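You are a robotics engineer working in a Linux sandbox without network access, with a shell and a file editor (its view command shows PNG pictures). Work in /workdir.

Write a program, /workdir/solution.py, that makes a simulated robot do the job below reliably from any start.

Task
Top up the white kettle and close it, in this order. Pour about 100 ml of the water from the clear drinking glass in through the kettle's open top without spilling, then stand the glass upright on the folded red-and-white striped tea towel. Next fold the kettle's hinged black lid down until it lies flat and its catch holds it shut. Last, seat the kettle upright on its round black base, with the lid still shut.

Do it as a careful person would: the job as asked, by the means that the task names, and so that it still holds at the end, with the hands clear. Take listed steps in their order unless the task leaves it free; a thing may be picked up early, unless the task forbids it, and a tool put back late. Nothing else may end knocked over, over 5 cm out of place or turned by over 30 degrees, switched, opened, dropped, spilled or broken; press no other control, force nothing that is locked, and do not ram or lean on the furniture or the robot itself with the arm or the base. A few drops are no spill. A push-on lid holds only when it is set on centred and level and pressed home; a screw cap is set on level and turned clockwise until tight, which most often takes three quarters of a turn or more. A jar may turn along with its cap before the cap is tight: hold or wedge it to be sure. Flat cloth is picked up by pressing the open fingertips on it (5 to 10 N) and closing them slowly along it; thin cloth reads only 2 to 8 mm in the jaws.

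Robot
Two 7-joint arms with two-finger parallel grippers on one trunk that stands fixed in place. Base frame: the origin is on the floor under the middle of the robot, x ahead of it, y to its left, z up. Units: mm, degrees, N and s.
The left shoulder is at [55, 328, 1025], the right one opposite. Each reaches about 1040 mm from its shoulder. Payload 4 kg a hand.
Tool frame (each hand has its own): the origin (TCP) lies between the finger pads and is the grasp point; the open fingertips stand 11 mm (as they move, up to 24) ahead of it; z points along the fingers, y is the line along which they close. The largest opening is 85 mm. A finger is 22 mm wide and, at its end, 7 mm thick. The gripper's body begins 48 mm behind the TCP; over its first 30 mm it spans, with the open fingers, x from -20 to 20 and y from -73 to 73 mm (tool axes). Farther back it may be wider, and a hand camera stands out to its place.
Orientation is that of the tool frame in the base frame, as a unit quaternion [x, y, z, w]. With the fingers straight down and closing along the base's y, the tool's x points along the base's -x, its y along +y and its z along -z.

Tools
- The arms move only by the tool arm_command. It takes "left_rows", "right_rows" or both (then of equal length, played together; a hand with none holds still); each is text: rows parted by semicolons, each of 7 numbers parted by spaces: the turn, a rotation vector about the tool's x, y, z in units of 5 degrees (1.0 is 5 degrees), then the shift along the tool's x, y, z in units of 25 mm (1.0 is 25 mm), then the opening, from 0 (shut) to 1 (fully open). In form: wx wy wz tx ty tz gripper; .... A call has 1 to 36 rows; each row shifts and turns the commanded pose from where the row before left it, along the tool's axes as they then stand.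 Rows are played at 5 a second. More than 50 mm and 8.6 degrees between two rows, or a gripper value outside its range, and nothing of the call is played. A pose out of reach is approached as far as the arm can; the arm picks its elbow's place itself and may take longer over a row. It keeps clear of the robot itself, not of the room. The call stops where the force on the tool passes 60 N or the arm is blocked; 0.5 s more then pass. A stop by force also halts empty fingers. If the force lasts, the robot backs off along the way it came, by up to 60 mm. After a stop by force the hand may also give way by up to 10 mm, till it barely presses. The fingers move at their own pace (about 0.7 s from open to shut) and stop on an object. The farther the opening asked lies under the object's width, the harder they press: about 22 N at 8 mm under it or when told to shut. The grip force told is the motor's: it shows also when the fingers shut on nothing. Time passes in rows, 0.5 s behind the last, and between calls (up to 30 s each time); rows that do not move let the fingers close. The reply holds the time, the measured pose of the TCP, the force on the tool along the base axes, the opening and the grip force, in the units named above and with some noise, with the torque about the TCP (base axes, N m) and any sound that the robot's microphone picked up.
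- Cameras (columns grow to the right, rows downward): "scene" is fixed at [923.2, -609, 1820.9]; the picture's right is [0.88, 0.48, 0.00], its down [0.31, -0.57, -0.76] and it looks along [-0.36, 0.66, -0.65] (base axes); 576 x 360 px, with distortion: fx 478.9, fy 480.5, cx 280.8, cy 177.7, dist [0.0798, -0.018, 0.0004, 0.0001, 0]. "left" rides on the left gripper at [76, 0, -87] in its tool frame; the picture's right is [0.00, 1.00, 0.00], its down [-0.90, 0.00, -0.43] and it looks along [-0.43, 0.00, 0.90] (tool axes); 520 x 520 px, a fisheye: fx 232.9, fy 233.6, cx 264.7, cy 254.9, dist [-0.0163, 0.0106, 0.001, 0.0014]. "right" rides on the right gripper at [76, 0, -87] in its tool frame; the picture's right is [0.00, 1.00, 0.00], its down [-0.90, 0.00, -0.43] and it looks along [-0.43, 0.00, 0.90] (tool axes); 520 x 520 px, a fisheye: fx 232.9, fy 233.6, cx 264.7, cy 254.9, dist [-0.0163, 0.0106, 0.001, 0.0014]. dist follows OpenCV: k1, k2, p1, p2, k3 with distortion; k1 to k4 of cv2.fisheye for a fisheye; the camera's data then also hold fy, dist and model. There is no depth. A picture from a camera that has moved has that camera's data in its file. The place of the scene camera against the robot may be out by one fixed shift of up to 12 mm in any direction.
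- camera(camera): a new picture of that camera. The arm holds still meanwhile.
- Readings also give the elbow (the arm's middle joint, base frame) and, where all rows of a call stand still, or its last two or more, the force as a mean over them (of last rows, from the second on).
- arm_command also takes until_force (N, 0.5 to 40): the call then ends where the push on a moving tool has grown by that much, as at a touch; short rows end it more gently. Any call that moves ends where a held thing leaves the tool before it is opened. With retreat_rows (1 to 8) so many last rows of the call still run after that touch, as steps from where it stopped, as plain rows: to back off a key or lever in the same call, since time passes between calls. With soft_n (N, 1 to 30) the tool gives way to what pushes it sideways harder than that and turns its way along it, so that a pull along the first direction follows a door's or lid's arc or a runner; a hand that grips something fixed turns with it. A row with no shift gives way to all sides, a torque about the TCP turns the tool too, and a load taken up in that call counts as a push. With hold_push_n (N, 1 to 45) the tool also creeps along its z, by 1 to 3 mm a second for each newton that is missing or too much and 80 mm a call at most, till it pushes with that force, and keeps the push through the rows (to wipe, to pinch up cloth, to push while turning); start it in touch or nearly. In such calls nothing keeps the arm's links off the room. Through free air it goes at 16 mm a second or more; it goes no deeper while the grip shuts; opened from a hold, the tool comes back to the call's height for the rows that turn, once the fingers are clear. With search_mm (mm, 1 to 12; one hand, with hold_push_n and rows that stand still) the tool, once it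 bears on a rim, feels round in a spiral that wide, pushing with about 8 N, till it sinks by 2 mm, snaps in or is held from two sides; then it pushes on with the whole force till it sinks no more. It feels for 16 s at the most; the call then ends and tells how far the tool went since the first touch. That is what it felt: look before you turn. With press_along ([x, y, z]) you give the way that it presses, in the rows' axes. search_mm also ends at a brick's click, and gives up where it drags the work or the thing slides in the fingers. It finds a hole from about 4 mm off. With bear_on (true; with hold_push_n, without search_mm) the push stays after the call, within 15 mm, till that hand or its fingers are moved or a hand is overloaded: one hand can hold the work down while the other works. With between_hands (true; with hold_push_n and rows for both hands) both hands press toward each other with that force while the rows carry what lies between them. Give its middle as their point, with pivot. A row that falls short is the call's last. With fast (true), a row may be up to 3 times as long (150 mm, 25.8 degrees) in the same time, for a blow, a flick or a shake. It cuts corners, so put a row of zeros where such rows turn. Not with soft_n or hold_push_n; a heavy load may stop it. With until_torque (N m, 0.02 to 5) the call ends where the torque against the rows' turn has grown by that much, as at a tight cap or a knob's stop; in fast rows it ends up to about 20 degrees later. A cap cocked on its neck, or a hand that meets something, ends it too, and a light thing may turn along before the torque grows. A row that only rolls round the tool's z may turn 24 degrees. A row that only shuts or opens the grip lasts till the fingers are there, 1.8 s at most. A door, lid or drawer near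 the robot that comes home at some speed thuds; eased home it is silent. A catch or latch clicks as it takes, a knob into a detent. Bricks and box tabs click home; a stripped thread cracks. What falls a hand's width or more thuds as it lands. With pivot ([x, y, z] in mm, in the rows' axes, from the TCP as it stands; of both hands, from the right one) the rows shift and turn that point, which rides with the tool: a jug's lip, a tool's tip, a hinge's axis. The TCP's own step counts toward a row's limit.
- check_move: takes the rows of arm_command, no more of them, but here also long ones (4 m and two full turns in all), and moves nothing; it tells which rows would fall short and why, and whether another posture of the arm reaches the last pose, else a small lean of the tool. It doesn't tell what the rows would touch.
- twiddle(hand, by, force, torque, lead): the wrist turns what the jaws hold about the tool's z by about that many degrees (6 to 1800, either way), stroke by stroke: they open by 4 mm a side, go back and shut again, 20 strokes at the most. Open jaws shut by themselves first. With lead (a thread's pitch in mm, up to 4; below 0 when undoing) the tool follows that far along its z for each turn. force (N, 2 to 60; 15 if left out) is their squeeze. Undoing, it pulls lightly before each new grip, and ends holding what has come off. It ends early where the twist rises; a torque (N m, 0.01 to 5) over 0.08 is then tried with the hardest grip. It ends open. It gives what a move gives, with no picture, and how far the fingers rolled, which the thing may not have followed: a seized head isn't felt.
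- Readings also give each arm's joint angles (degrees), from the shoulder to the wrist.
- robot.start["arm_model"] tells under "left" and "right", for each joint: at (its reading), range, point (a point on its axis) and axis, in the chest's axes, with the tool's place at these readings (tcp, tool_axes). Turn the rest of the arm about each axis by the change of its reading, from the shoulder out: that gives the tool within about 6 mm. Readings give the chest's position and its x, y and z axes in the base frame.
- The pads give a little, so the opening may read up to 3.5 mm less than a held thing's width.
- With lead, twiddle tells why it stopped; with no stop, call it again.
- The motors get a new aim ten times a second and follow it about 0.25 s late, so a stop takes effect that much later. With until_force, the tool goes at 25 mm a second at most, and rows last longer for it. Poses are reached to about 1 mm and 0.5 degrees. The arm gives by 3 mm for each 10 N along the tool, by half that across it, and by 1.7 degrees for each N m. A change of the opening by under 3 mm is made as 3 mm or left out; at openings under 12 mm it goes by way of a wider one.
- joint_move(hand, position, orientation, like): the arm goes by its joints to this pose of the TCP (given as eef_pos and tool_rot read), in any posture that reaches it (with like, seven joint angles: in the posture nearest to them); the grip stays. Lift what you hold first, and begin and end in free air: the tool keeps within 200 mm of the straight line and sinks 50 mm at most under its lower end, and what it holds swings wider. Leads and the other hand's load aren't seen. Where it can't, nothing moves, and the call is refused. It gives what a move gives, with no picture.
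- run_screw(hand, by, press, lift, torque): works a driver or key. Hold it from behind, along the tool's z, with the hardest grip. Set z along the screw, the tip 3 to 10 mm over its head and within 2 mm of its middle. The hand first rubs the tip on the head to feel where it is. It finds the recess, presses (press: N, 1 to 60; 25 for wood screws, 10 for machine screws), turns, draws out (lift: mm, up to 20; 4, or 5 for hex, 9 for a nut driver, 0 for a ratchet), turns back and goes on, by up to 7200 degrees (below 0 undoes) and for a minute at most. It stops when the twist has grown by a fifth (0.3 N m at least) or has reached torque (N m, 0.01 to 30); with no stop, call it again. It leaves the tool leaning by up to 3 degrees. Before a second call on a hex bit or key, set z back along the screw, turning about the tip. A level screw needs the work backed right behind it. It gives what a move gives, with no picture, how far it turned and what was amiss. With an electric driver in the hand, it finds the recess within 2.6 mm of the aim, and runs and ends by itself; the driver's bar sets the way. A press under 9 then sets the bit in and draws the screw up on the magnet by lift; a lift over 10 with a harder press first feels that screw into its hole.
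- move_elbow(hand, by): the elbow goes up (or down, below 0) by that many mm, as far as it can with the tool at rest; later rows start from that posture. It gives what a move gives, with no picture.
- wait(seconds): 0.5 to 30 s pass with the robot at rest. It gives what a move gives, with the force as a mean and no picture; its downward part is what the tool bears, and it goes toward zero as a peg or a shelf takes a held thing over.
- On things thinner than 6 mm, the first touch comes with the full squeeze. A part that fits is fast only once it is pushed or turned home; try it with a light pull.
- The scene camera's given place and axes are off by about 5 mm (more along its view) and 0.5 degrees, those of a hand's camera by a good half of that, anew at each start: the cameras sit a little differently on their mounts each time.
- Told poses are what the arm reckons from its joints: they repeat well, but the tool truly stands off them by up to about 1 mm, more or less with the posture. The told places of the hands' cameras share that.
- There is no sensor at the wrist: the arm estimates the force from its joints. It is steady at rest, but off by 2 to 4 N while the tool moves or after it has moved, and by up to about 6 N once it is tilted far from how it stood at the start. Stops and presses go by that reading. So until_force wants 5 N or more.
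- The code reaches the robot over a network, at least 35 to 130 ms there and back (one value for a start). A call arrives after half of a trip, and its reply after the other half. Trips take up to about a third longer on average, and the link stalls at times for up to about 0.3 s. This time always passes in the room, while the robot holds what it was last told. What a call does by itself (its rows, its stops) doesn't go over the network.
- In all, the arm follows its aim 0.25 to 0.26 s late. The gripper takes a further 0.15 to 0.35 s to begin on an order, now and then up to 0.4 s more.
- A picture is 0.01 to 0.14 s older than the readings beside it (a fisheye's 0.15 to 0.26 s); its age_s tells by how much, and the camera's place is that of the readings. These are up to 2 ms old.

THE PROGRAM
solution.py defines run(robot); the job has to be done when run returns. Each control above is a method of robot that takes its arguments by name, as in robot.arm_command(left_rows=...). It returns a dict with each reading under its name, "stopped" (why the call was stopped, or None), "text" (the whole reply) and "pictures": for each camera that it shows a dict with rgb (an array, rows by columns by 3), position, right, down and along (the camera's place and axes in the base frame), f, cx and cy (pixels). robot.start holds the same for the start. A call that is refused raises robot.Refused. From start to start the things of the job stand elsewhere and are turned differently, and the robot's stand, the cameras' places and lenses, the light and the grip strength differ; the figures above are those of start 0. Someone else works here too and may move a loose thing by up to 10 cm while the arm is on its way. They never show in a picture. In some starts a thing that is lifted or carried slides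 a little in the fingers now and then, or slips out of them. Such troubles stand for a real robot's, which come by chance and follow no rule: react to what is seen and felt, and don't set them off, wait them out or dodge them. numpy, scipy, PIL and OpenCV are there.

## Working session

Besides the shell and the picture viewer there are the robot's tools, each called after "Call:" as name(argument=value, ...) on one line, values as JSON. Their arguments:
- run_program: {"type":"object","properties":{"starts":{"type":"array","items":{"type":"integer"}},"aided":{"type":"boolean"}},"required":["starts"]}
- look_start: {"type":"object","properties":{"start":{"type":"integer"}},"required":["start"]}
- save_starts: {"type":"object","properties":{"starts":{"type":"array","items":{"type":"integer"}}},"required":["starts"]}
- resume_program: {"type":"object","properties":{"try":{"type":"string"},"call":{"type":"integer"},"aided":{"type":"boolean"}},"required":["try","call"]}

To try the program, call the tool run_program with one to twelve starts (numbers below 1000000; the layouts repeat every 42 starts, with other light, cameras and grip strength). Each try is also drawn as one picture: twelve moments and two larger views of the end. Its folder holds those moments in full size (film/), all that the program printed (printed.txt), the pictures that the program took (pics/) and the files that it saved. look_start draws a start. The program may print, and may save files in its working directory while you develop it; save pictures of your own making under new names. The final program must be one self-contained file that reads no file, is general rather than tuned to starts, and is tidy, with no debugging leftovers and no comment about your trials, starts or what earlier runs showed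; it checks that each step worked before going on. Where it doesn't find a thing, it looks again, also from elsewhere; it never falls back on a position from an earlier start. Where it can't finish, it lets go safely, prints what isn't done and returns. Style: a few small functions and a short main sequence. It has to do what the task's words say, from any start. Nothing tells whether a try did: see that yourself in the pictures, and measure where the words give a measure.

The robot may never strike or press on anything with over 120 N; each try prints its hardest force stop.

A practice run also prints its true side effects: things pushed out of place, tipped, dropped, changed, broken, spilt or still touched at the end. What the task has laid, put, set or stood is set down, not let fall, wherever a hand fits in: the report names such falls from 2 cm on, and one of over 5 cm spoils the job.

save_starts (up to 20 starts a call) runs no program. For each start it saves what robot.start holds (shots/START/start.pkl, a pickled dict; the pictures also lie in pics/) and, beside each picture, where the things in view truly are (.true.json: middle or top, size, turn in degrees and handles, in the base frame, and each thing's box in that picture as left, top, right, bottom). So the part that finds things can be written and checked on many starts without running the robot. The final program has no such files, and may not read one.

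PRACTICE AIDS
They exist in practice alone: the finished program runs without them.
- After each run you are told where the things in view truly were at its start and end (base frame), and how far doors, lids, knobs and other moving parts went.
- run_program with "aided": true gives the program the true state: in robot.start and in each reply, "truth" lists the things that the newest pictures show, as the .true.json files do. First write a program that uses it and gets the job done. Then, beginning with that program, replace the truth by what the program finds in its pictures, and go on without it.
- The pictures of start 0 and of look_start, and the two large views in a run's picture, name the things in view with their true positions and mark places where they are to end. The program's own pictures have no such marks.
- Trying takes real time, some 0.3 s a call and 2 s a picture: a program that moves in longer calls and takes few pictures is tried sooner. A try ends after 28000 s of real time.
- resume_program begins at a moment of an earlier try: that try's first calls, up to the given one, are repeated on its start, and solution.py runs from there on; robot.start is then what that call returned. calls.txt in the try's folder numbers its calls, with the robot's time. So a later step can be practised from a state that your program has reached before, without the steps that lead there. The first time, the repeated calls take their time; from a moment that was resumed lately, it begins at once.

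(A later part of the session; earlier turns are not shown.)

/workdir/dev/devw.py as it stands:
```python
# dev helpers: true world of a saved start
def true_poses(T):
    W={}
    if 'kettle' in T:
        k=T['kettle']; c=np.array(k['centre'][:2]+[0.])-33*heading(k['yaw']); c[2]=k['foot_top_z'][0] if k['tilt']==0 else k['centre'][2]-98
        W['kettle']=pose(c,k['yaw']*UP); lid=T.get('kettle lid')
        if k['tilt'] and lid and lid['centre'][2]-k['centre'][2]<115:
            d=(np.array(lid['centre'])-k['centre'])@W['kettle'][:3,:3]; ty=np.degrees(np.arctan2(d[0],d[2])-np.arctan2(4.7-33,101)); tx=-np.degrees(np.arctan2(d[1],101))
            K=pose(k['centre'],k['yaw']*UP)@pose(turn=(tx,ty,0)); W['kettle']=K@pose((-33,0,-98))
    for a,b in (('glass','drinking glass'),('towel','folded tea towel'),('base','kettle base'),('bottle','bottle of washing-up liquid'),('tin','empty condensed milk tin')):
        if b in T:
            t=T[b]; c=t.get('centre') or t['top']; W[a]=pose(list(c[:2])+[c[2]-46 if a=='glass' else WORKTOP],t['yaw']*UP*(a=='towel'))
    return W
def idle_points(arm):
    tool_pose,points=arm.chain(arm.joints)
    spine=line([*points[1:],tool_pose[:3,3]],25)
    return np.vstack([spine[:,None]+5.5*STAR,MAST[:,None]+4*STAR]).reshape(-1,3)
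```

```bash
cd /workdir; ls; ls dev; wc -l dev/p*.py; cat dev/mka.sh
```

```text
__pycache__
dev
pics
runs
shots
solution.py
start0
a1.py
a2.py
aid.py
b1.py
b2.py
b3.py
b4.py
b5.py
b6.py
b7.py
base.py
c1.py
c10.py
c11.py
c12.py
c13.py
c14.py
c2.py
c3.py
c3b.py
c4.py
c5.py
c6.py
c7.py
c8.py
c9.py
c9s.py
dbg.py
dbg2.py
dbg3.py
dbg4.py
devw.py
ds.py
e1.py
e10.py
e2.py
e3.py
e4.py
e5.py
e6.py
e7.py
e8.py
e9.py
ed.py
fail5.pkl
g1.py
hang.py
hang2.py
k0.pkl
k1.pkl
k1.py
k2.py
k3.py
k4.py
kin.py
ld.py
lk.py
loc0.pkl
loc1.pkl
m0.png
m1.png
m2.png
m3.png
m4.png
mk1.py
mka.sh
mont.py
mv.pkl
mv.py
mv2.py
mv3.py
mv4.py
o1.txt
o2.txt
ov.py
p1.py
p1_old.py
p2a.py
p2a_old.py
p2b.py
p2b_old.py
p2c.py
p2c_region.py
p2d.py
p3.py
p3_old.py
p4.py
p4_c5.py
p4_old.py
q.py
r1.png
r1.py
r2.py
r3.py
s1.py
s2.py
s3.py
show.py
sim.py
simall.sh
sl.py
slides.py
t1.py
t10.py
t11.py
t12.py
t13.py
t2.py
t3.py
t4.py
t5.py
t6.py
t7.py
t8.py
t9.py
tab.py
tab2.py
tau2.py
tau3.py
tr.py
u1.py
u2.py
u3.py
util.py
v.png
v1.py
v2.png
v2.py
w1.py
w2.py
w3.py
w4.py
w5.py
x1.py
x2.py
x3.py
x4.py
x5.py
x6.py
x7.py
x8.py
xr.py
z1.py
z2.py
z3.py
z4.py
z5.py
z6.py
z7.py
z8.py
   297 dev/p1.py
   243 dev/p1_old.py
    66 dev/p2a.py
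    55 dev/p2a_old.py
    77 dev/p2b.py
    58 dev/p2b_old.py
   168 dev/p2c.py
   140 dev/p2c_region.py
   130 dev/p2d.py
   361 dev/p3.py
   316 dev/p3_old.py
   418 dev/p4.py
   228 dev/p4_c5.py
   220 dev/p4_old.py
  2777 total
cd /workdir/dev; cat p1.py p2a.py p2b.py p3.py p2c.py p2d.py p4.py devw.py aid.py "$@" > ../solution.py; python -m py_compile ../solution.py
```

```bash
cd /workdir/dev; cat p1.py
```

```text
"""Top up the kettle from the glass, stand the glass on the towel, shut the lid, seat the kettle.

Units are mm and degrees. A pose is a 4 x 4 matrix in the base frame. A thing's own frame has its
origin under the middle of its foot and z up; the kettle's x points to its handle.
"""
import contextlib
import copy
import functools
import heapq
import itertools

import cv2
import numpy as np
from scipy.ndimage import binary_erosion
from scipy.optimize import least_squares
from scipy.spatial import cKDTree
from scipy.spatial.transform import Rotation

UP = np.array([0.0, 0.0, 1.0])
WORKTOP = 910.0
OPEN = 85.0
UPPER_ARM, FOREARM, HAND = 420.0, 314.0, 310.0


class Unfinished(Exception):
    """A step could not be done."""


class NoWay(Unfinished):
    """None of the plans for a move is clear."""


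# ---------------------------------------------------------------- geometry

def heading(yaw):
    return np.array([np.cos(np.radians(yaw)), np.sin(np.radians(yaw)), 0.0])


def bearing(vector):
    return np.degrees(np.arctan2(vector[1], vector[0]))


def unit(vectors):
    return vectors / np.linalg.norm(vectors, axis=-1, keepdims=True)


def pose(point=(0, 0, 0), turn=(0, 0, 0)):
    """The pose at a point, turned by a rotation vector."""
    result = np.eye(4)
    result[:3, :3], result[:3, 3] = cv2.Rodrigues(np.radians(np.array(turn, float)))[0], point
    return result


def turn_of(transform):
    return np.degrees(Rotation.from_matrix(transform[:3, :3]).as_rotvec())


def tool(point, yaw, pitch, roll=0):
    """A tool pose that points along yaw, pitched down, with the camera on top before the roll."""
    return pose(point, yaw * UP) @ pose(turn=(0, 90 + pitch, 0)) @ pose(turn=(180 + roll) * UP)


def turned(transform, turn, about):
    return pose(about, turn) @ pose(-about) @ transform


def placed(transform, points):
    """Points of a frame in the outer frame; a stack of poses gives a stack of point sets."""
    return points @ transform[..., :3, :3].swapaxes(-1, -2) + transform[..., None, :3, 3]


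def carried(transform, spheres):
    """Spheres, as rows of centre and radius, in the outer frame."""
    return np.c_[placed(transform, spheres[:, :3]), spheres[:, 3]]


def blend(poses, mm, degrees, least=1):
    """The straight way through the poses, in steps no longer than given."""
    steps = [poses[0]]
    for a, b in zip(poses, poses[1:]):
        shift, turn = b[:3, 3] - a[:3, 3], turn_of(b @ np.linalg.inv(a))
        count = int(np.ceil(max(np.linalg.norm(shift) / mm, np.linalg.norm(turn) / degrees, least, 1)))
        for part in np.arange(1, count + 1) / count:
            steps.append(pose(part * shift) @ turned(a, part * turn, a[:3, 3]))
    return np.array(steps)


def apart(a, b):
    """The distance and the angle between two poses."""
    return np.linalg.norm(b[:3, 3] - a[:3, 3]), np.linalg.norm(turn_of(b @ np.linalg.inv(a)))


def wrist_of(poses):
    return poses[..., :3, 3] - HAND * poses[..., :3, 2]


def line(corners, step=10):
    corners = np.array(corners, float)
    return np.vstack([np.linspace(a, b, 1 + int(np.linalg.norm(b - a) / step), endpoint=False)
                      for a, b in zip(corners, corners[1:])] + [corners[-1]])


def ring(radius, height, count):
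    angles = np.linspace(0, 2 * np.pi, count, endpoint=False)
    return np.column_stack([radius * np.cos(angles), radius * np.sin(angles), np.full(count, height)])


def lathe(*profile, step=10):
    """Points on a round surface with the given (radius, height) profile."""
    return np.vstack([ring(r, z, 1 + int(2 * np.pi * r / step)) for r, z in line(profile, step)])


def grid(*axes):
    return np.stack(np.meshgrid(*axes, indexing="ij"), -1).astype(float)


def ball_joint(rotations, last):
    """The angles about z, y and z that give each rotation, going on from the last angles without a jump."""
    first = np.degrees(np.arctan2(rotations[:, 1, 2], rotations[:, 0, 2]))
    third = np.degrees(np.arctan2(rotations[:, 2, 1], -rotations[:, 2, 0]))
    flips = np.unwrap([last[0], *first], period=180)[1:] - first
    second = np.degrees(np.arccos(rotations[:, 2, 2].clip(-1, 1))) * np.cos(np.radians(flips))
    return np.column_stack([first + flips, second, np.unwrap([last[2], *(third + flips)], period=360)[1:]])


# ---------------------------------------------------------------- the arm

class Arm:
    def __init__(self, robot, hand):
        self.robot, self.hand, self.reply = robot, hand, robot.start
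        self.model = robot.start["arm_model"][hand]
        self.chest = np.array(robot.start["chest position"])
        self.shoulder = self.chain(self.joints)[1][1]
        upright = np.linalg.inv(self.chain(np.zeros(7))[0])
        self.senses = np.sign([turn_of(self.chain(joints)[0] @ upright).sum() for joints in np.eye(7)])
        self.opening = OPEN
        self.cameras = {hand: (), "scene": ()}
        self.other = None
        self.heard_click = False
        self.load = self.first_grip = self.taken_from = None

    def call(self, control, **arguments):
        self.reply = getattr(self.robot, control)(**arguments)
        self.heard_click |= "click" in self.reply["text"]

    def read(self, name):
        return np.array(self.reply[f"{self.hand}_{name}"])

    @property
    def joints(self):
        return self.read("joint angles")

    @property
    def width(self):
        return self.read("gripper_width")

    @property
    def weight(self):
        return -self.read("ft_force")[2]

    @property
    def holding(self):
        return self.load and self.load[0]

    @property
    def hooks(self):
        return self.holding == "kettle"

    @property
    def pose(self):
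        return pose(self.read("eef_pos"), np.degrees(Rotation.from_quat(self.read("tool_rot")).as_rotvec()))

    def chain(self, joints):
        """The tool's pose and a point of each joint at the given joint angles."""
        motion, points = pose(self.chest), []
        for angle, at, point, axis in zip(joints, *(self.model[key] for key in ("at", "point", "axis"))):
            points.append((motion @ [*point, 1])[:3])
            motion = motion @ turned(np.eye(4), (angle - at) * unit(np.array(axis)), np.array(point))
        rest = pose(self.model["tcp"])
        rest[:3, :3] = np.transpose(self.model["tool_axes"])
        return motion @ rest, np.array(points)

    @property
    def body(self):
        """Spheres that cover the arm and its hand."""
        limb = line([self.shoulder, self.read("elbow"), wrist_of(self.pose)], 50)
        return np.vstack([np.insert(limb, 3, 60, axis=1), carried(self.pose, hand_spheres(self.width)) + [0, 0, 0, 10]])

    def elbow_for(self, wrists, lean):
        """Where the elbow stands when it leans that far to the right of straight up."""
        span = np.linalg.norm(wrists - self.shoulder, axis=-1, keepdims=True)
        out = (wrists - self.shoulder) / span
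        right = unit(np.cross(out, UP))
        along = np.minimum((UPPER_ARM ** 2 - FOREARM ** 2 + span ** 2) / (2 * span), UPPER_ARM)
        side = np.cos(np.radians(lean)) * np.cross(right, out) + np.sin(np.radians(lean)) * right
        return self.shoulder + along * out + np.sqrt(UPPER_ARM ** 2 - along ** 2) * side

    @property
    def lean(self):
        leans = np.arange(-120, 121, 10)
        return leans[np.linalg.norm(self.elbow_for(wrist_of(self.pose), leans[:, None]) - self.read("elbow"), axis=1).argmin()]

    def postures(self, poses, leans, joints):
        """The joint angles for close tool poses and their leans, going on from the given angles."""
        wrists = wrist_of(poses)
        elbows = self.elbow_for(wrists, leans)
        upper, fore = unit(elbows - self.shoulder), unit(wrists - elbows)
        hinge = unit(np.cross(upper, fore))
        upper_axes, fore_axes = (np.stack([np.cross(hinge, limb), hinge, limb], -1) for limb in (upper, fore))
        hand, last = fore_axes.swapaxes(1, 2) @ poses[:, :3, :3] * [-1, -1, 1], joints * self.senses
        bend = np.degrees(np.arccos(np.sum(upper * fore, 1)))
        return np.column_stack([ball_joint(upper_axes, last[:3]), bend, ball_joint(hand, last[4:])]) * self.senses

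    def allows(self, postures):
        """Whether the joints keep some degrees from the ends of their ranges, or get no nearer to them."""
        low, high = np.transpose(self.model["range"]) + np.outer([1, -1], [10, 1, 50, 1, 10, 1, 10])
        return np.all((np.minimum(low, self.joints - 3) < postures) & (postures < np.maximum(high, self.joints + 3)))

    def take(self, poses, postures, step_size=20):
        """Go along a leg by the joints. Rows only fill in while the wrist is bent: else the elbow wanders in them."""
        last = self.joints
        for index, (step, joints) in enumerate(zip(poses, postures), 1):
            if index == len(poses) or (abs(joints[5]) > 5 and np.abs(postures[index] - last).max() > step_size):
                try:
                    self.call("joint_move", hand=self.hand, position=step[:3, 3].tolist(), like=joints.tolist(),
                              orientation=Rotation.from_matrix(step[:3, :3]).as_quat().tolist())
                    self.check(self.reply["stopped"])
                except self.robot.Refused:
                    if last[5] * joints[5] < 20 * 20:
                        raise
                    self.go([step], 15, 4)
                last = joints

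    def guide(self, poses):
        """Go through the poses in small steps by the joints, with the elbow leaning as it does."""
        poses = blend(poses, 12, 4)
        self.take(poses[1:], self.postures(poses, self.lean, self.joints)[1:], 8)

    def unwind(self, end):
        """Go straight to a posture by the joints, in free air."""
        for joints in np.linspace(self.joints, end, 2 + int(np.abs(end - self.joints).max() / 45))[1:]:
            self.take([self.chain(joints)[0]], [joints])

    def rows(self, steps):
        moves = np.linalg.inv(steps[:-1]) @ steps[1:]
        rows = [np.r_[turn_of(move) / 5, move[:3, 3] / 25, self.opening / OPEN] for move in moves]
        return {f"{self.hand}_rows": ";".join(" ".join(f"{value:.4f}" for value in row) for row in rows)}

    def follow(self, poses, mm=40, degrees=7, **options):
        """Move through the poses. Gives the reason if the arm stopped early."""
        steps = blend([self.pose, *poses], mm, degrees)[1:]
        for first in range(0, len(steps), 35):
            part = np.array([self.pose, *steps[first:first + 35]])
            self.call("arm_command", **self.rows(part), **options)
            if self.reply["stopped"] or "out of reach" in self.reply["text"]:
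                return self.reply["stopped"] or "out of reach"
        return None

    def holds(self):
        """Whether the glass keeps the fingers apart; the hooked kettle does not tell in that way."""
        return self.load[0] != "glass" or self.width > 62

    def check(self, stop):
        """Any stop is a failure, unless it was only for a load that shifted in the fingers."""
        if stop and not ("left the tool" in stop and (not self.load or self.holds())):
            raise Unfinished(f"the arm stopped: {stop}")

    def go(self, poses, mm=40, degrees=7):
        for goal in poses:
            for _ in range(4):
                stop = self.follow([goal], mm, degrees)
                self.check(stop)
                if not stop:
                    break

    def glide(self, poses, mm):
        """Move through close poses without a halt, unless the load shifts."""
        for _ in range(4):
            stop = self.follow(poses, mm)
            self.check(stop)
            if not stop:
                return
            poses = poses[np.argmin([sum(apart(self.pose, step)) for step in poses]):]

    def grip(self, opening):
        """Set the opening and give the width that the fingers reached."""
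        self.opening = opening
        self.follow([self.pose])
        return self.width

    def look(self):
        """The pictures of the hand's and the scene's camera, once the arm is at rest."""
        self.call("wait", seconds=0.7)
        body = np.vstack([self.body, self.other.body])
        return [Picture(self.robot.camera(camera=name)["pictures"][name], body, *learnt)
                for name, learnt in self.cameras.items()]
```

```bash
cd /workdir/dev; cat p3.py
```

```text
# ---------------------------------------------------------------- the things

GLASS_TOP, GLASS_RADIUS = 92.0, 39.0
KETTLE_TOP, MOUTH_RADIUS = 196.0, 61.0
HINGE, LID_OPEN = np.array([63.0, 0.0, 199.0]), 82.0
HANDLE = line([(66, 0, 178), (108, 0, 178), (126, 0, 158), (126, 0, 55), (108, 0, 35), (78, 0, 35)])
TOWEL_TOP, BASE_FLOOR, BASE_TOP, BASE_RADIUS = 17.0, 17.0, 23.0, 89.5
STAR = 11 * np.vstack([np.eye(3), -np.eye(3)])


def lid_frame(angle):
    """The lid's frame in the kettle's; it lies along -x from the hinge."""
    return pose(HINGE, (0, angle, 0))


def lid_shape(angle):
    lid = lathe((61, 0), (20, 12), (12, 28)) - [61, 0, 0]
    return placed(lid_frame(angle), lid[lid[:, 0] > -110])


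MAST = line([(-30, 0, 900), (-30, 0, 1600)], 25)
SWITCH = line([(78, 0, 20), (115, 0, 20)]) @ pose(turn=59 * UP)[:3, :3]
SHAPES = {"kettle": np.vstack([lathe((78, 0), (78, 20), (MOUTH_RADIUS, KETTLE_TOP)),
                               line([(-64, 0, 165), (-81, 0, KETTLE_TOP)]),
                               (np.vstack([HANDLE, SWITCH])[:, None] + STAR).reshape(-1, 3)]),
          "glass": lathe((34, 0), (GLASS_RADIUS + 1, GLASS_TOP)),
          "towel": grid(np.arange(-80, 81, 16), np.arange(-80, 81, 16), [TOWEL_TOP]).reshape(-1, 3),
          "base": lathe((BASE_RADIUS, 0), (BASE_RADIUS, BASE_TOP)),
          "bottle": lathe((31, 0), (31, 130), (18, 165), (18, 188)),
          "tin": lathe((37, 0), (37, 82))}


class World(dict):
    """The pose of each thing by its name, with the walls, the robot's resting parts and the lid's angle."""

    def __init__(self, walls, own_body, tiles=None):
        self.walls, self.own_body, self.tiles = walls, own_body, tiles
        self.lid_angle, self.found, self.done_with = LID_OPEN, {}, ()
        self.fill, self.to_keep = 0, None

    def shape(self, name):
        return np.vstack([SHAPES[name], lid_shape(self.lid_angle)]) if name == "kettle" else SHAPES[name]

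    def but(self, **poses):
        """A copy in which the named things stand elsewhere."""
        other = copy.copy(self)
        other.update(poses)
        return other


# ---------------------------------------------------------------- planning

ENOUGH, LEAST = 25.0, 5.0
SHOULDER_TORQUE = 35.3
LEANS = np.array([0, 20, -20, 40, -40, 60, -60, 80, -80])


def hand_spheres(opening):
    half = opening / 2
    paired = np.array([(0, half + 4, 8, 10), (0, half + 5, -12, 11), (0, half + 10, -35, 15),
                       (0, 30 + 0.55 * half, -62, 21), (0, 14, -105, 36), (50, 22, -162, 28)])
    single = [(0, 0, -70, 22), (76, 0, -97, 26), (0, 0, -140, 40), (0, 0, -180, 40), (0, 0, -220, 40),
              (0, 0, -260, 42), (0, 0, -HAND, 55)]
    return np.vstack([paired, paired * [1, -1, 1, 1], single])


class Room:
    """Tells by how many mm a way keeps clear of the things, the walls and the ends of the arm's reach and strength."""

    def __init__(self, arm, world, without=(), held=None, opening=OPEN):
        self.arm, self.walls, self.spheres = arm, world.walls, hand_spheres(opening)
        name, grip = held or (None, None)
        self.kettle_in_hand = grip[:3, 3] if name == "kettle" else None
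        if held and name not in without:
            load = placed(grip, world.shape(name)[::5 if name == "glass" else 13])
            self.spheres = np.vstack([self.spheres, np.c_[load, np.zeros(len(load))]])
        self.things = cKDTree(np.vstack([world.own_body] + [
            placed(world[other], world.shape(other)) for other in world if other not in (name, *without)]))

    def clearance(self, points):
        walls = np.min(self.walls[1] - points @ self.walls[0].T, -1, initial=np.inf)
        return np.min([self.things.query(points, distance_upper_bound=110)[0], walls], 0)

    def strength(self, poses, elbows):
        """The torque that the second joint has to spare where it bears the kettle, at 20 mm for each N m."""
        if self.kettle_in_hand is None:
            return np.inf
        foot = placed(poses, self.kettle_in_hand[None])
        arms = [(point - self.arm.shoulder)[..., :2] for point in (elbows, wrist_of(poses)[:, None], poses[:, None, :3, 3], foot)]
        moment = sum(weight * arm for weight, arm in zip((19.5, 19.4, 10.4, 15.0), arms)) / 1000
        spare = SHOULDER_TORQUE - np.sum(moment * unit(arms[0]), -1)
        return np.where(foot[..., 2] > WORKTOP + 35, LEAST + 20 * spare, np.inf)

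    def margins(self, poses, leans, by_rows=False):
        """The margin at each pose for each lean. In rows the elbow drifts with the wrist, most if that is straight."""
        wrists = wrist_of(poses)[:, None]
        span = np.linalg.norm(wrists - self.arm.shoulder, axis=-1)
        reach = np.minimum(UPPER_ARM + FOREARM - span, span - 250) + 0 * leans
        if reach.min() < -10:
            return reach
        elbows = self.arm.elbow_for(wrists, leans[..., None])
        bend = np.degrees(np.arccos(np.sum(unit(wrists - elbows) * poses[:, None, :3, 2], -1).clip(-1, 1)))
        limb = np.concatenate([np.linspace(wrists, elbows, 5)[1:], [elbows + by_rows * (wrists - wrists[0])]])
        limb = np.minimum(self.clearance(limb), limb[..., 2] - WORKTOP) - np.reshape([45, 45, 50, 65, 65], (-1, 1, 1))
        centres = placed(poses, self.spheres[:, :3])
        hand = np.minimum(self.clearance(centres), centres[..., 2] - WORKTOP + 15) - self.spheres[:, 3]
        wrist = np.minimum(2 * (115 - bend), 8 + bend if by_rows else np.inf)
        return np.min(np.broadcast_arrays(reach, wrist, limb.min(0), hand.min(1, keepdims=True),
                                          self.strength(poses, elbows)), 0)

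    def scores(self, plan):
        """The plan's least margin for each lean of the elbow."""
        return self.margins(blend(plan, 25, 12), LEANS, by_rows=True).min(0)

    def best_score(self, plans):
        best = -np.inf
        for plan in plans.values():
            if best < ENOUGH:
                best = max(best, self.scores(plan).max())
        return min(best, ENOUGH)

    def detours(self, start, goal):
        """States above and around the ends and the middle of a way."""
        middle = blend([start[0], goal[0]], np.inf, np.inf, 2)[1]
        for place, lean, up in itertools.product((start[0], middle, goal[0]), {start[1], goal[1]}, (0, 80, 170, 270)):
            ahead, out = (heading(bearing(way)) for way in (place[:3, 2], place[:3, 3] - self.arm.shoulder))
            for shift in (0 * out, -110 * ahead, -200 * out, 130 * out):
                yield pose(shift + up * UP) @ place, lean
        for place, swing, up in itertools.product((start, goal), (-40, 40), (0, 170)):
            yield pose(up * UP) @ place[0], place[1] + swing

    def leg(self, start, end):
        """The close poses from one (pose, lean) state to another, with their leans and margins."""
        poses = blend([start[0], end[0]], 25, 5, abs(end[1] - start[1]) / 5)
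        leans = np.linspace(start[1], end[1], len(poses))[:, None]
        return poses, leans, self.margins(poses, leans)

    def route(self, start, joints, plan, lean):
        """The shortest and clearest legs to a plan's start, after which the joints can follow it; None if there are none."""
        arm, goal = self.arm, (plan[0], lean)
        least = min(LEAST, *(self.leg(end, end)[2].min() - 3 for end in (start, goal)))
        states = [start, goal] + [via for via in self.detours(start, goal) if self.leg(via, via)[2].min() > LEAST]
        places = np.array([np.r_[place[:3, 3], wrist_of(place), 3 * lean] for place, lean in states])
        lengths = np.linalg.norm(places[:, None] - places, axis=2) + 60 * (1 - np.eye(len(states)))
        queue, reached, best = [], {}, (np.inf, None)

        def branch(here, cost, joints, legs):
            for there in set(range(1, len(states))) - {here}:
                estimate = cost + lengths[here, there] + lengths[there, 1]
                heapq.heappush(queue, (estimate, len(queue), id(legs), cost, here, there, joints, legs))

        branch(0, 0, joints, [])
        for _ in range(600):
            if not queue or queue[0][0] > 0.8 * best[0]:
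                break
            *_, cost, here, there, joints, legs = heapq.heappop(queue)
            poses, leans, margins = self.leg(states[here], states[there])
            postures = arm.postures(poses, leans, joints)
            cost += lengths[here, there] * (1 + np.mean(np.maximum(2 * ENOUGH - margins, 0) ** 2) / 400)
            node = (there, *np.sign(postures[-1, [1, 5]]))
            if margins.min() > least and arm.allows(postures) and cost < reached.get(node, np.inf):
                reached[node], legs = cost, legs + [(poses[1:], postures[1:])]
                branch(there, cost, postures[-1], legs)
                if there == 1 and cost < best[0] and self.suits(plan, lean, postures[-1]):
                    best = cost, legs
        return best[1]

    def suits(self, plan, lean, joints):
        """Whether the joints can follow the plan. An open, level hand needs its wrist bent upward, to turn its load later."""
        picking = self.arm.opening == OPEN and plan[0][2, 2] > -0.52 and len(plan) > 1
        return not (picking and joints[5] > 0) and self.arm.allows(self.arm.postures(blend(plan, 25, 5), lean, joints))


def ranked(room, plans, start):
    """The keys and leans of the plans that are clear and suit the joints; the clearest and nearest come first."""
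    choices, tried = [], []
    for key, plan in plans.items():
        mm, degrees = apart(start, plan[0])
        for lean, score in zip(LEANS, room.scores(plan)):
            if score > LEAST:
                effort = mm / 150 + degrees / 30 + abs(lean) / 40
                choices.append((min(score, ENOUGH) * (1 - effort / 40) + min(score, 1.5 * ENOUGH) / 10, key, lean))
    for _, key, lean in sorted(choices, key=lambda choice: -choice[0]):
        joints = room.arm.postures(plans[key][0][None], lean, np.zeros(7))[0]
        flipped = joints - [0, 0, 0, 0, np.copysign(180, joints[4]), 2 * joints[5], np.copysign(180, joints[6])]
        if tried.count(key) < 2 and (room.suits(plans[key], lean, joints) or room.suits(plans[key], lean, flipped)):
            tried.append(key)
            yield key, lean


YAWS = range(-180, 180, 10)
CAMERA = np.array([76.0, 0.0, -87.0])
PINCH_OPENING, HOOK_OPENING = 38.0, 60.0
GLASS_GRIPS = {15: (55, 6), 30: (32, 5)}


def glass_grip(pitch):
    """The glass's pose in the tool; a steeper hand takes it nearer to its rim."""
    under_rim, short = GLASS_GRIPS[pitch]
    return np.linalg.inv(tool((-short, 0, GLASS_TOP - under_rim), 0, pitch))


def kettle_grip(side):
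    """The kettle's pose in the tool: one finger hooks under the handle's bend, the other backs its bar."""
    return np.linalg.inv(tool((125.5, 14 * side, 121), 90 * side, 10, 50 * side))


def view_plans(world, point, load=None):
    """Poses that look at the point past the kettle; a load stays upright."""
    if load:
        views = [pose(point + 150 * UP - 230 * heading(yaw), yaw * UP) @ np.linalg.inv(load[1]) for yaw in YAWS]
    else:
        views = [tool(point + rise * UP - back * heading(yaw), yaw, pitch)
                 for yaw in YAWS for pitch, back, rise in ((30, 230, 160), (35, 150, 130), (60, 60, 170))]
    spheres = blockers(world, "glass")
    spheres = spheres * (np.linalg.norm((spheres[:, :3] - point)[:, :2], axis=1).min(initial=np.inf) > 40)
    return {key: [view] for key, view in enumerate(views) if not hidden(placed(view, CAMERA[None]), point, spheres)}


def take_plans(world, grip):
    plans = {}
    for yaw in YAWS:
        grasp = pose(world["glass"][:3, 3], yaw * UP) @ np.linalg.inv(grip)
        plans[yaw] = [pose(-80 * heading(yaw) + 10 * UP) @ grasp, grasp, pose(50 * UP) @ grasp]
    return plans


def pouring(world, grip, yaw, side, tilt):
    """The tool's pose with the glass tilted sideways and its lip just past the mouth's middle."""
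    toward = heading(yaw + 90 * side)
    height = KETTLE_TOP + np.interp(tilt, [0, 35, 60], [125, 98, 72])
    lip = world["kettle"][:3, 3] + 10 * toward + height * UP
    upright = pose(lip - GLASS_RADIUS * toward - GLASS_TOP * UP, yaw * UP)
    return turned(upright, tilt * np.cross(UP, toward), lip) @ np.linalg.inv(grip)


def pour_plans(world, grip):
    plans = {}
    for yaw, side in itertools.product(YAWS, (1, -1)):
        tilts = [pouring(world, grip, yaw, side, tilt) for tilt in (0, 25, 50, 77)]
        plans[yaw, side] = [pose(-110 * heading(yaw) + 10 * UP) @ tilts[0], *tilts]
    return plans


def stand_plans(world, grip):
    plans = {}
    for yaw in YAWS:
        down = pose(world["towel"][:3, 3] + TOWEL_TOP * UP, yaw * UP) @ np.linalg.inv(grip)
        back = -heading(yaw)
        plans[yaw] = [pose(80 * back + 90 * UP) @ down, pose(20 * UP) @ down, down, pose(75 * back + 20 * UP) @ down]
    return plans


def pinch_plans(world, goal):
    """Pinch the kettle's handle or rim, where the hand clears the lid, and slide the kettle to the goal."""
    kettle, hand, lid = world["kettle"], hand_spheres(PINCH_OPENING), cKDTree(lid_shape(world.lid_angle))
    pinches = [tool((120, 0, 165), 180, pitch) for pitch in (20, 40)]
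    pinches += [tool((105, 0, 176), yaw, pitch) for yaw, pitch in ((180, 70), (0, 70), (0, 50))]
    for spot, side, pitch in itertools.product((-135, -115, -95, -75, 75, 95, 115, 135), (90, -90), (45, 60, 80)):
        pinches.append(tool(54 * heading(spot) + 5 * heading(spot + side) + (KETTLE_TOP - 12) * UP, spot + side, pitch))
    ways = [(pose(60 * UP) @ pinch, pinch) for pinch in pinches]
    if apart(kettle, goal)[0] < 20:
        bars = [tool((126, 0, 100), yaw, 10) for yaw in range(80, 281, 25)]
        ways += [(bar @ pose(-60 * UP), bar @ pose(5 * UP)) for bar in bars]
    plans = {}
    for key, (ready, pinch) in enumerate(ways):
        if np.min(lid.query(placed(blend([ready, pinch], 10, 90), hand[:, :3]))[0] - hand[:, 3]) > 8:
            plans[key] = [kettle @ ready, *blend([kettle, goal], 25, 10) @ pinch, goal @ ready]
    return plans


def lid_plans(world):
    """From the side, the shut fingertips follow the back of the lid down, beside its knob."""
    plans = {}
    for side, yaw, pitch in itertools.product((1, -1), (70, 90, 110, 135, 160), (25, 35, 50)):
        def pushing(angle, gap):
            tip = lid_frame(angle) @ [-86, -28 * side, gap, 1]
            return world["kettle"] @ tool(tip[:3], yaw * side, pitch) @ pose(-18 * UP)

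        ready = pushing(LID_OPEN, 42)
        arc = [pushing(angle, 18) for angle in np.linspace(LID_OPEN, 12, 7)]
        plans[side, yaw, pitch] = [ready @ pose(-90 * UP), ready, *arc, pushing(0, 18), pushing(0, 78)]
    return plans


def draw_plans(world, pull):
    """The shut fingertips press on the base's dish and draw it along."""
    plans = {}
    for yaw, pitch in itertools.product(YAWS, (35, 50)):
        press = tool(world["base"][:3, 3] + pull + BASE_FLOOR * UP, yaw, pitch) @ pose((11, 0, -21))
        plans[yaw, pitch] = [pose(shift) @ press for shift in (60 * UP, -7 * UP, pull - 7 * UP, pull + 60 * UP)]
    return plans


def hook_plan(world, side):
    hooked = world["kettle"] @ np.linalg.inv(kettle_grip(side))
    low = pose(-14 * UP) @ hooked
    return [low @ pose(-70 * UP), low, hooked, pose(95 * UP) @ hooked]


def seat_plans(arm, world, grip, short):
    """Come down short of a base that is too far off for the arm's strength, and go on just over its rim."""
    base, plans = world["base"][:3, 3], {}
    inward = short * heading(bearing(arm.shoulder - base))
    for yaw in range(-180, 180, 5):
        seated = pose(base + BASE_FLOOR * UP, yaw * UP) @ np.linalg.inv(grip)
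        plans[yaw] = [pose(shift) @ seated for shift in (inward + 85 * UP, inward + 14 * UP, 14 * UP, 0 * UP)]
    return plans


def seat_score(arm, world, grip):
    """How well the kettle can be seated with that grip, and how far short of the base it then comes down."""
    room = Room(arm, world, ("base",), ("kettle", grip), HOOK_OPENING)
    scores = {short: room.best_score(seat_plans(arm, world, grip, short)) for short in (0, 15, 30, 45, 60)}
    return max((min(score, 20) - short / 2 - 50 * (score < 3 * LEAST), short) for short, score in scores.items())


def hook_score(arm, world, side):
    return Room(arm, world, ("kettle",), ("kettle", kettle_grip(side))).best_score({side: hook_plan(world, side)})


def lid_score(arm, world):
    return Room(arm, world, ("kettle",), opening=0).best_score(lid_plans(world)) if world.lid_angle else ENOUGH


def pour_score(arm, world, pitch):
    grip = glass_grip(pitch)
    return Room(arm, world, (), ("glass", grip), 76).best_score(pour_plans(world, grip))


def glass_score(arm, world, pitch):
    """How well the glass can be taken and stood with the hand at that pitch."""
    room, grip = Room(arm, world, ("glass", "towel")), glass_grip(pitch)
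    return min(room.best_score(take_plans(world, grip)), room.best_score(stand_plans(world, grip)))


def can_slide(arm, world, stages):
    """Whether the kettle keeps clear of the other things on its way, and can be pinched for each stroke."""
    room = Room(arm, world, ("kettle",), opening=PINCH_OPENING)
    clear = room.clearance(placed(blend(stages, 15, 8), SHAPES["kettle"])).min(1)
    return clear.min() > min(clear[0] - 2, 10) and all(
        room.best_score(pinch_plans(world.but(kettle=start), end)) > 2 * LEAST for start, end in zip(stages, stages[1:]))


def next_stroke(arm, world, score):
    """The first stroke toward the place where the kettle scores best, for the least turning and drawing nearer."""
    kettle = world["kettle"]
    best, stroke, inward = score(world), None, (arm.shoulder - kettle[:3, 3]) * [1, 1, 0]
    pulls = [pull for pull in (0, 60, 120, 180) if not pull or np.linalg.norm(inward) - pull > 600]
    for cost, turn, pull in sorted((4 + abs(turn) / 25 + pull / 30, turn, pull)
                                   for turn in range(-165, 166, 15) for pull in pulls if turn or pull):
        drawn, spun = pose(pull * unit(inward)) @ kettle, kettle @ pose(turn=turn * UP)
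        goal = drawn @ pose(turn=turn * UP)
        if ENOUGH - cost > best and (value := score(world.but(kettle=goal)) - cost) > best:
            ways = ([kettle, drawn, goal], [kettle, spun, goal]) if turn and pull else ([kettle, goal],)
            for degrees, way in itertools.product((61, 31), ways):
                if can_slide(arm, world, stages := blend(way, 75, degrees)):
                    best, stroke = value, np.linalg.inv(kettle) @ stages[1]
                    break
    return stroke
```

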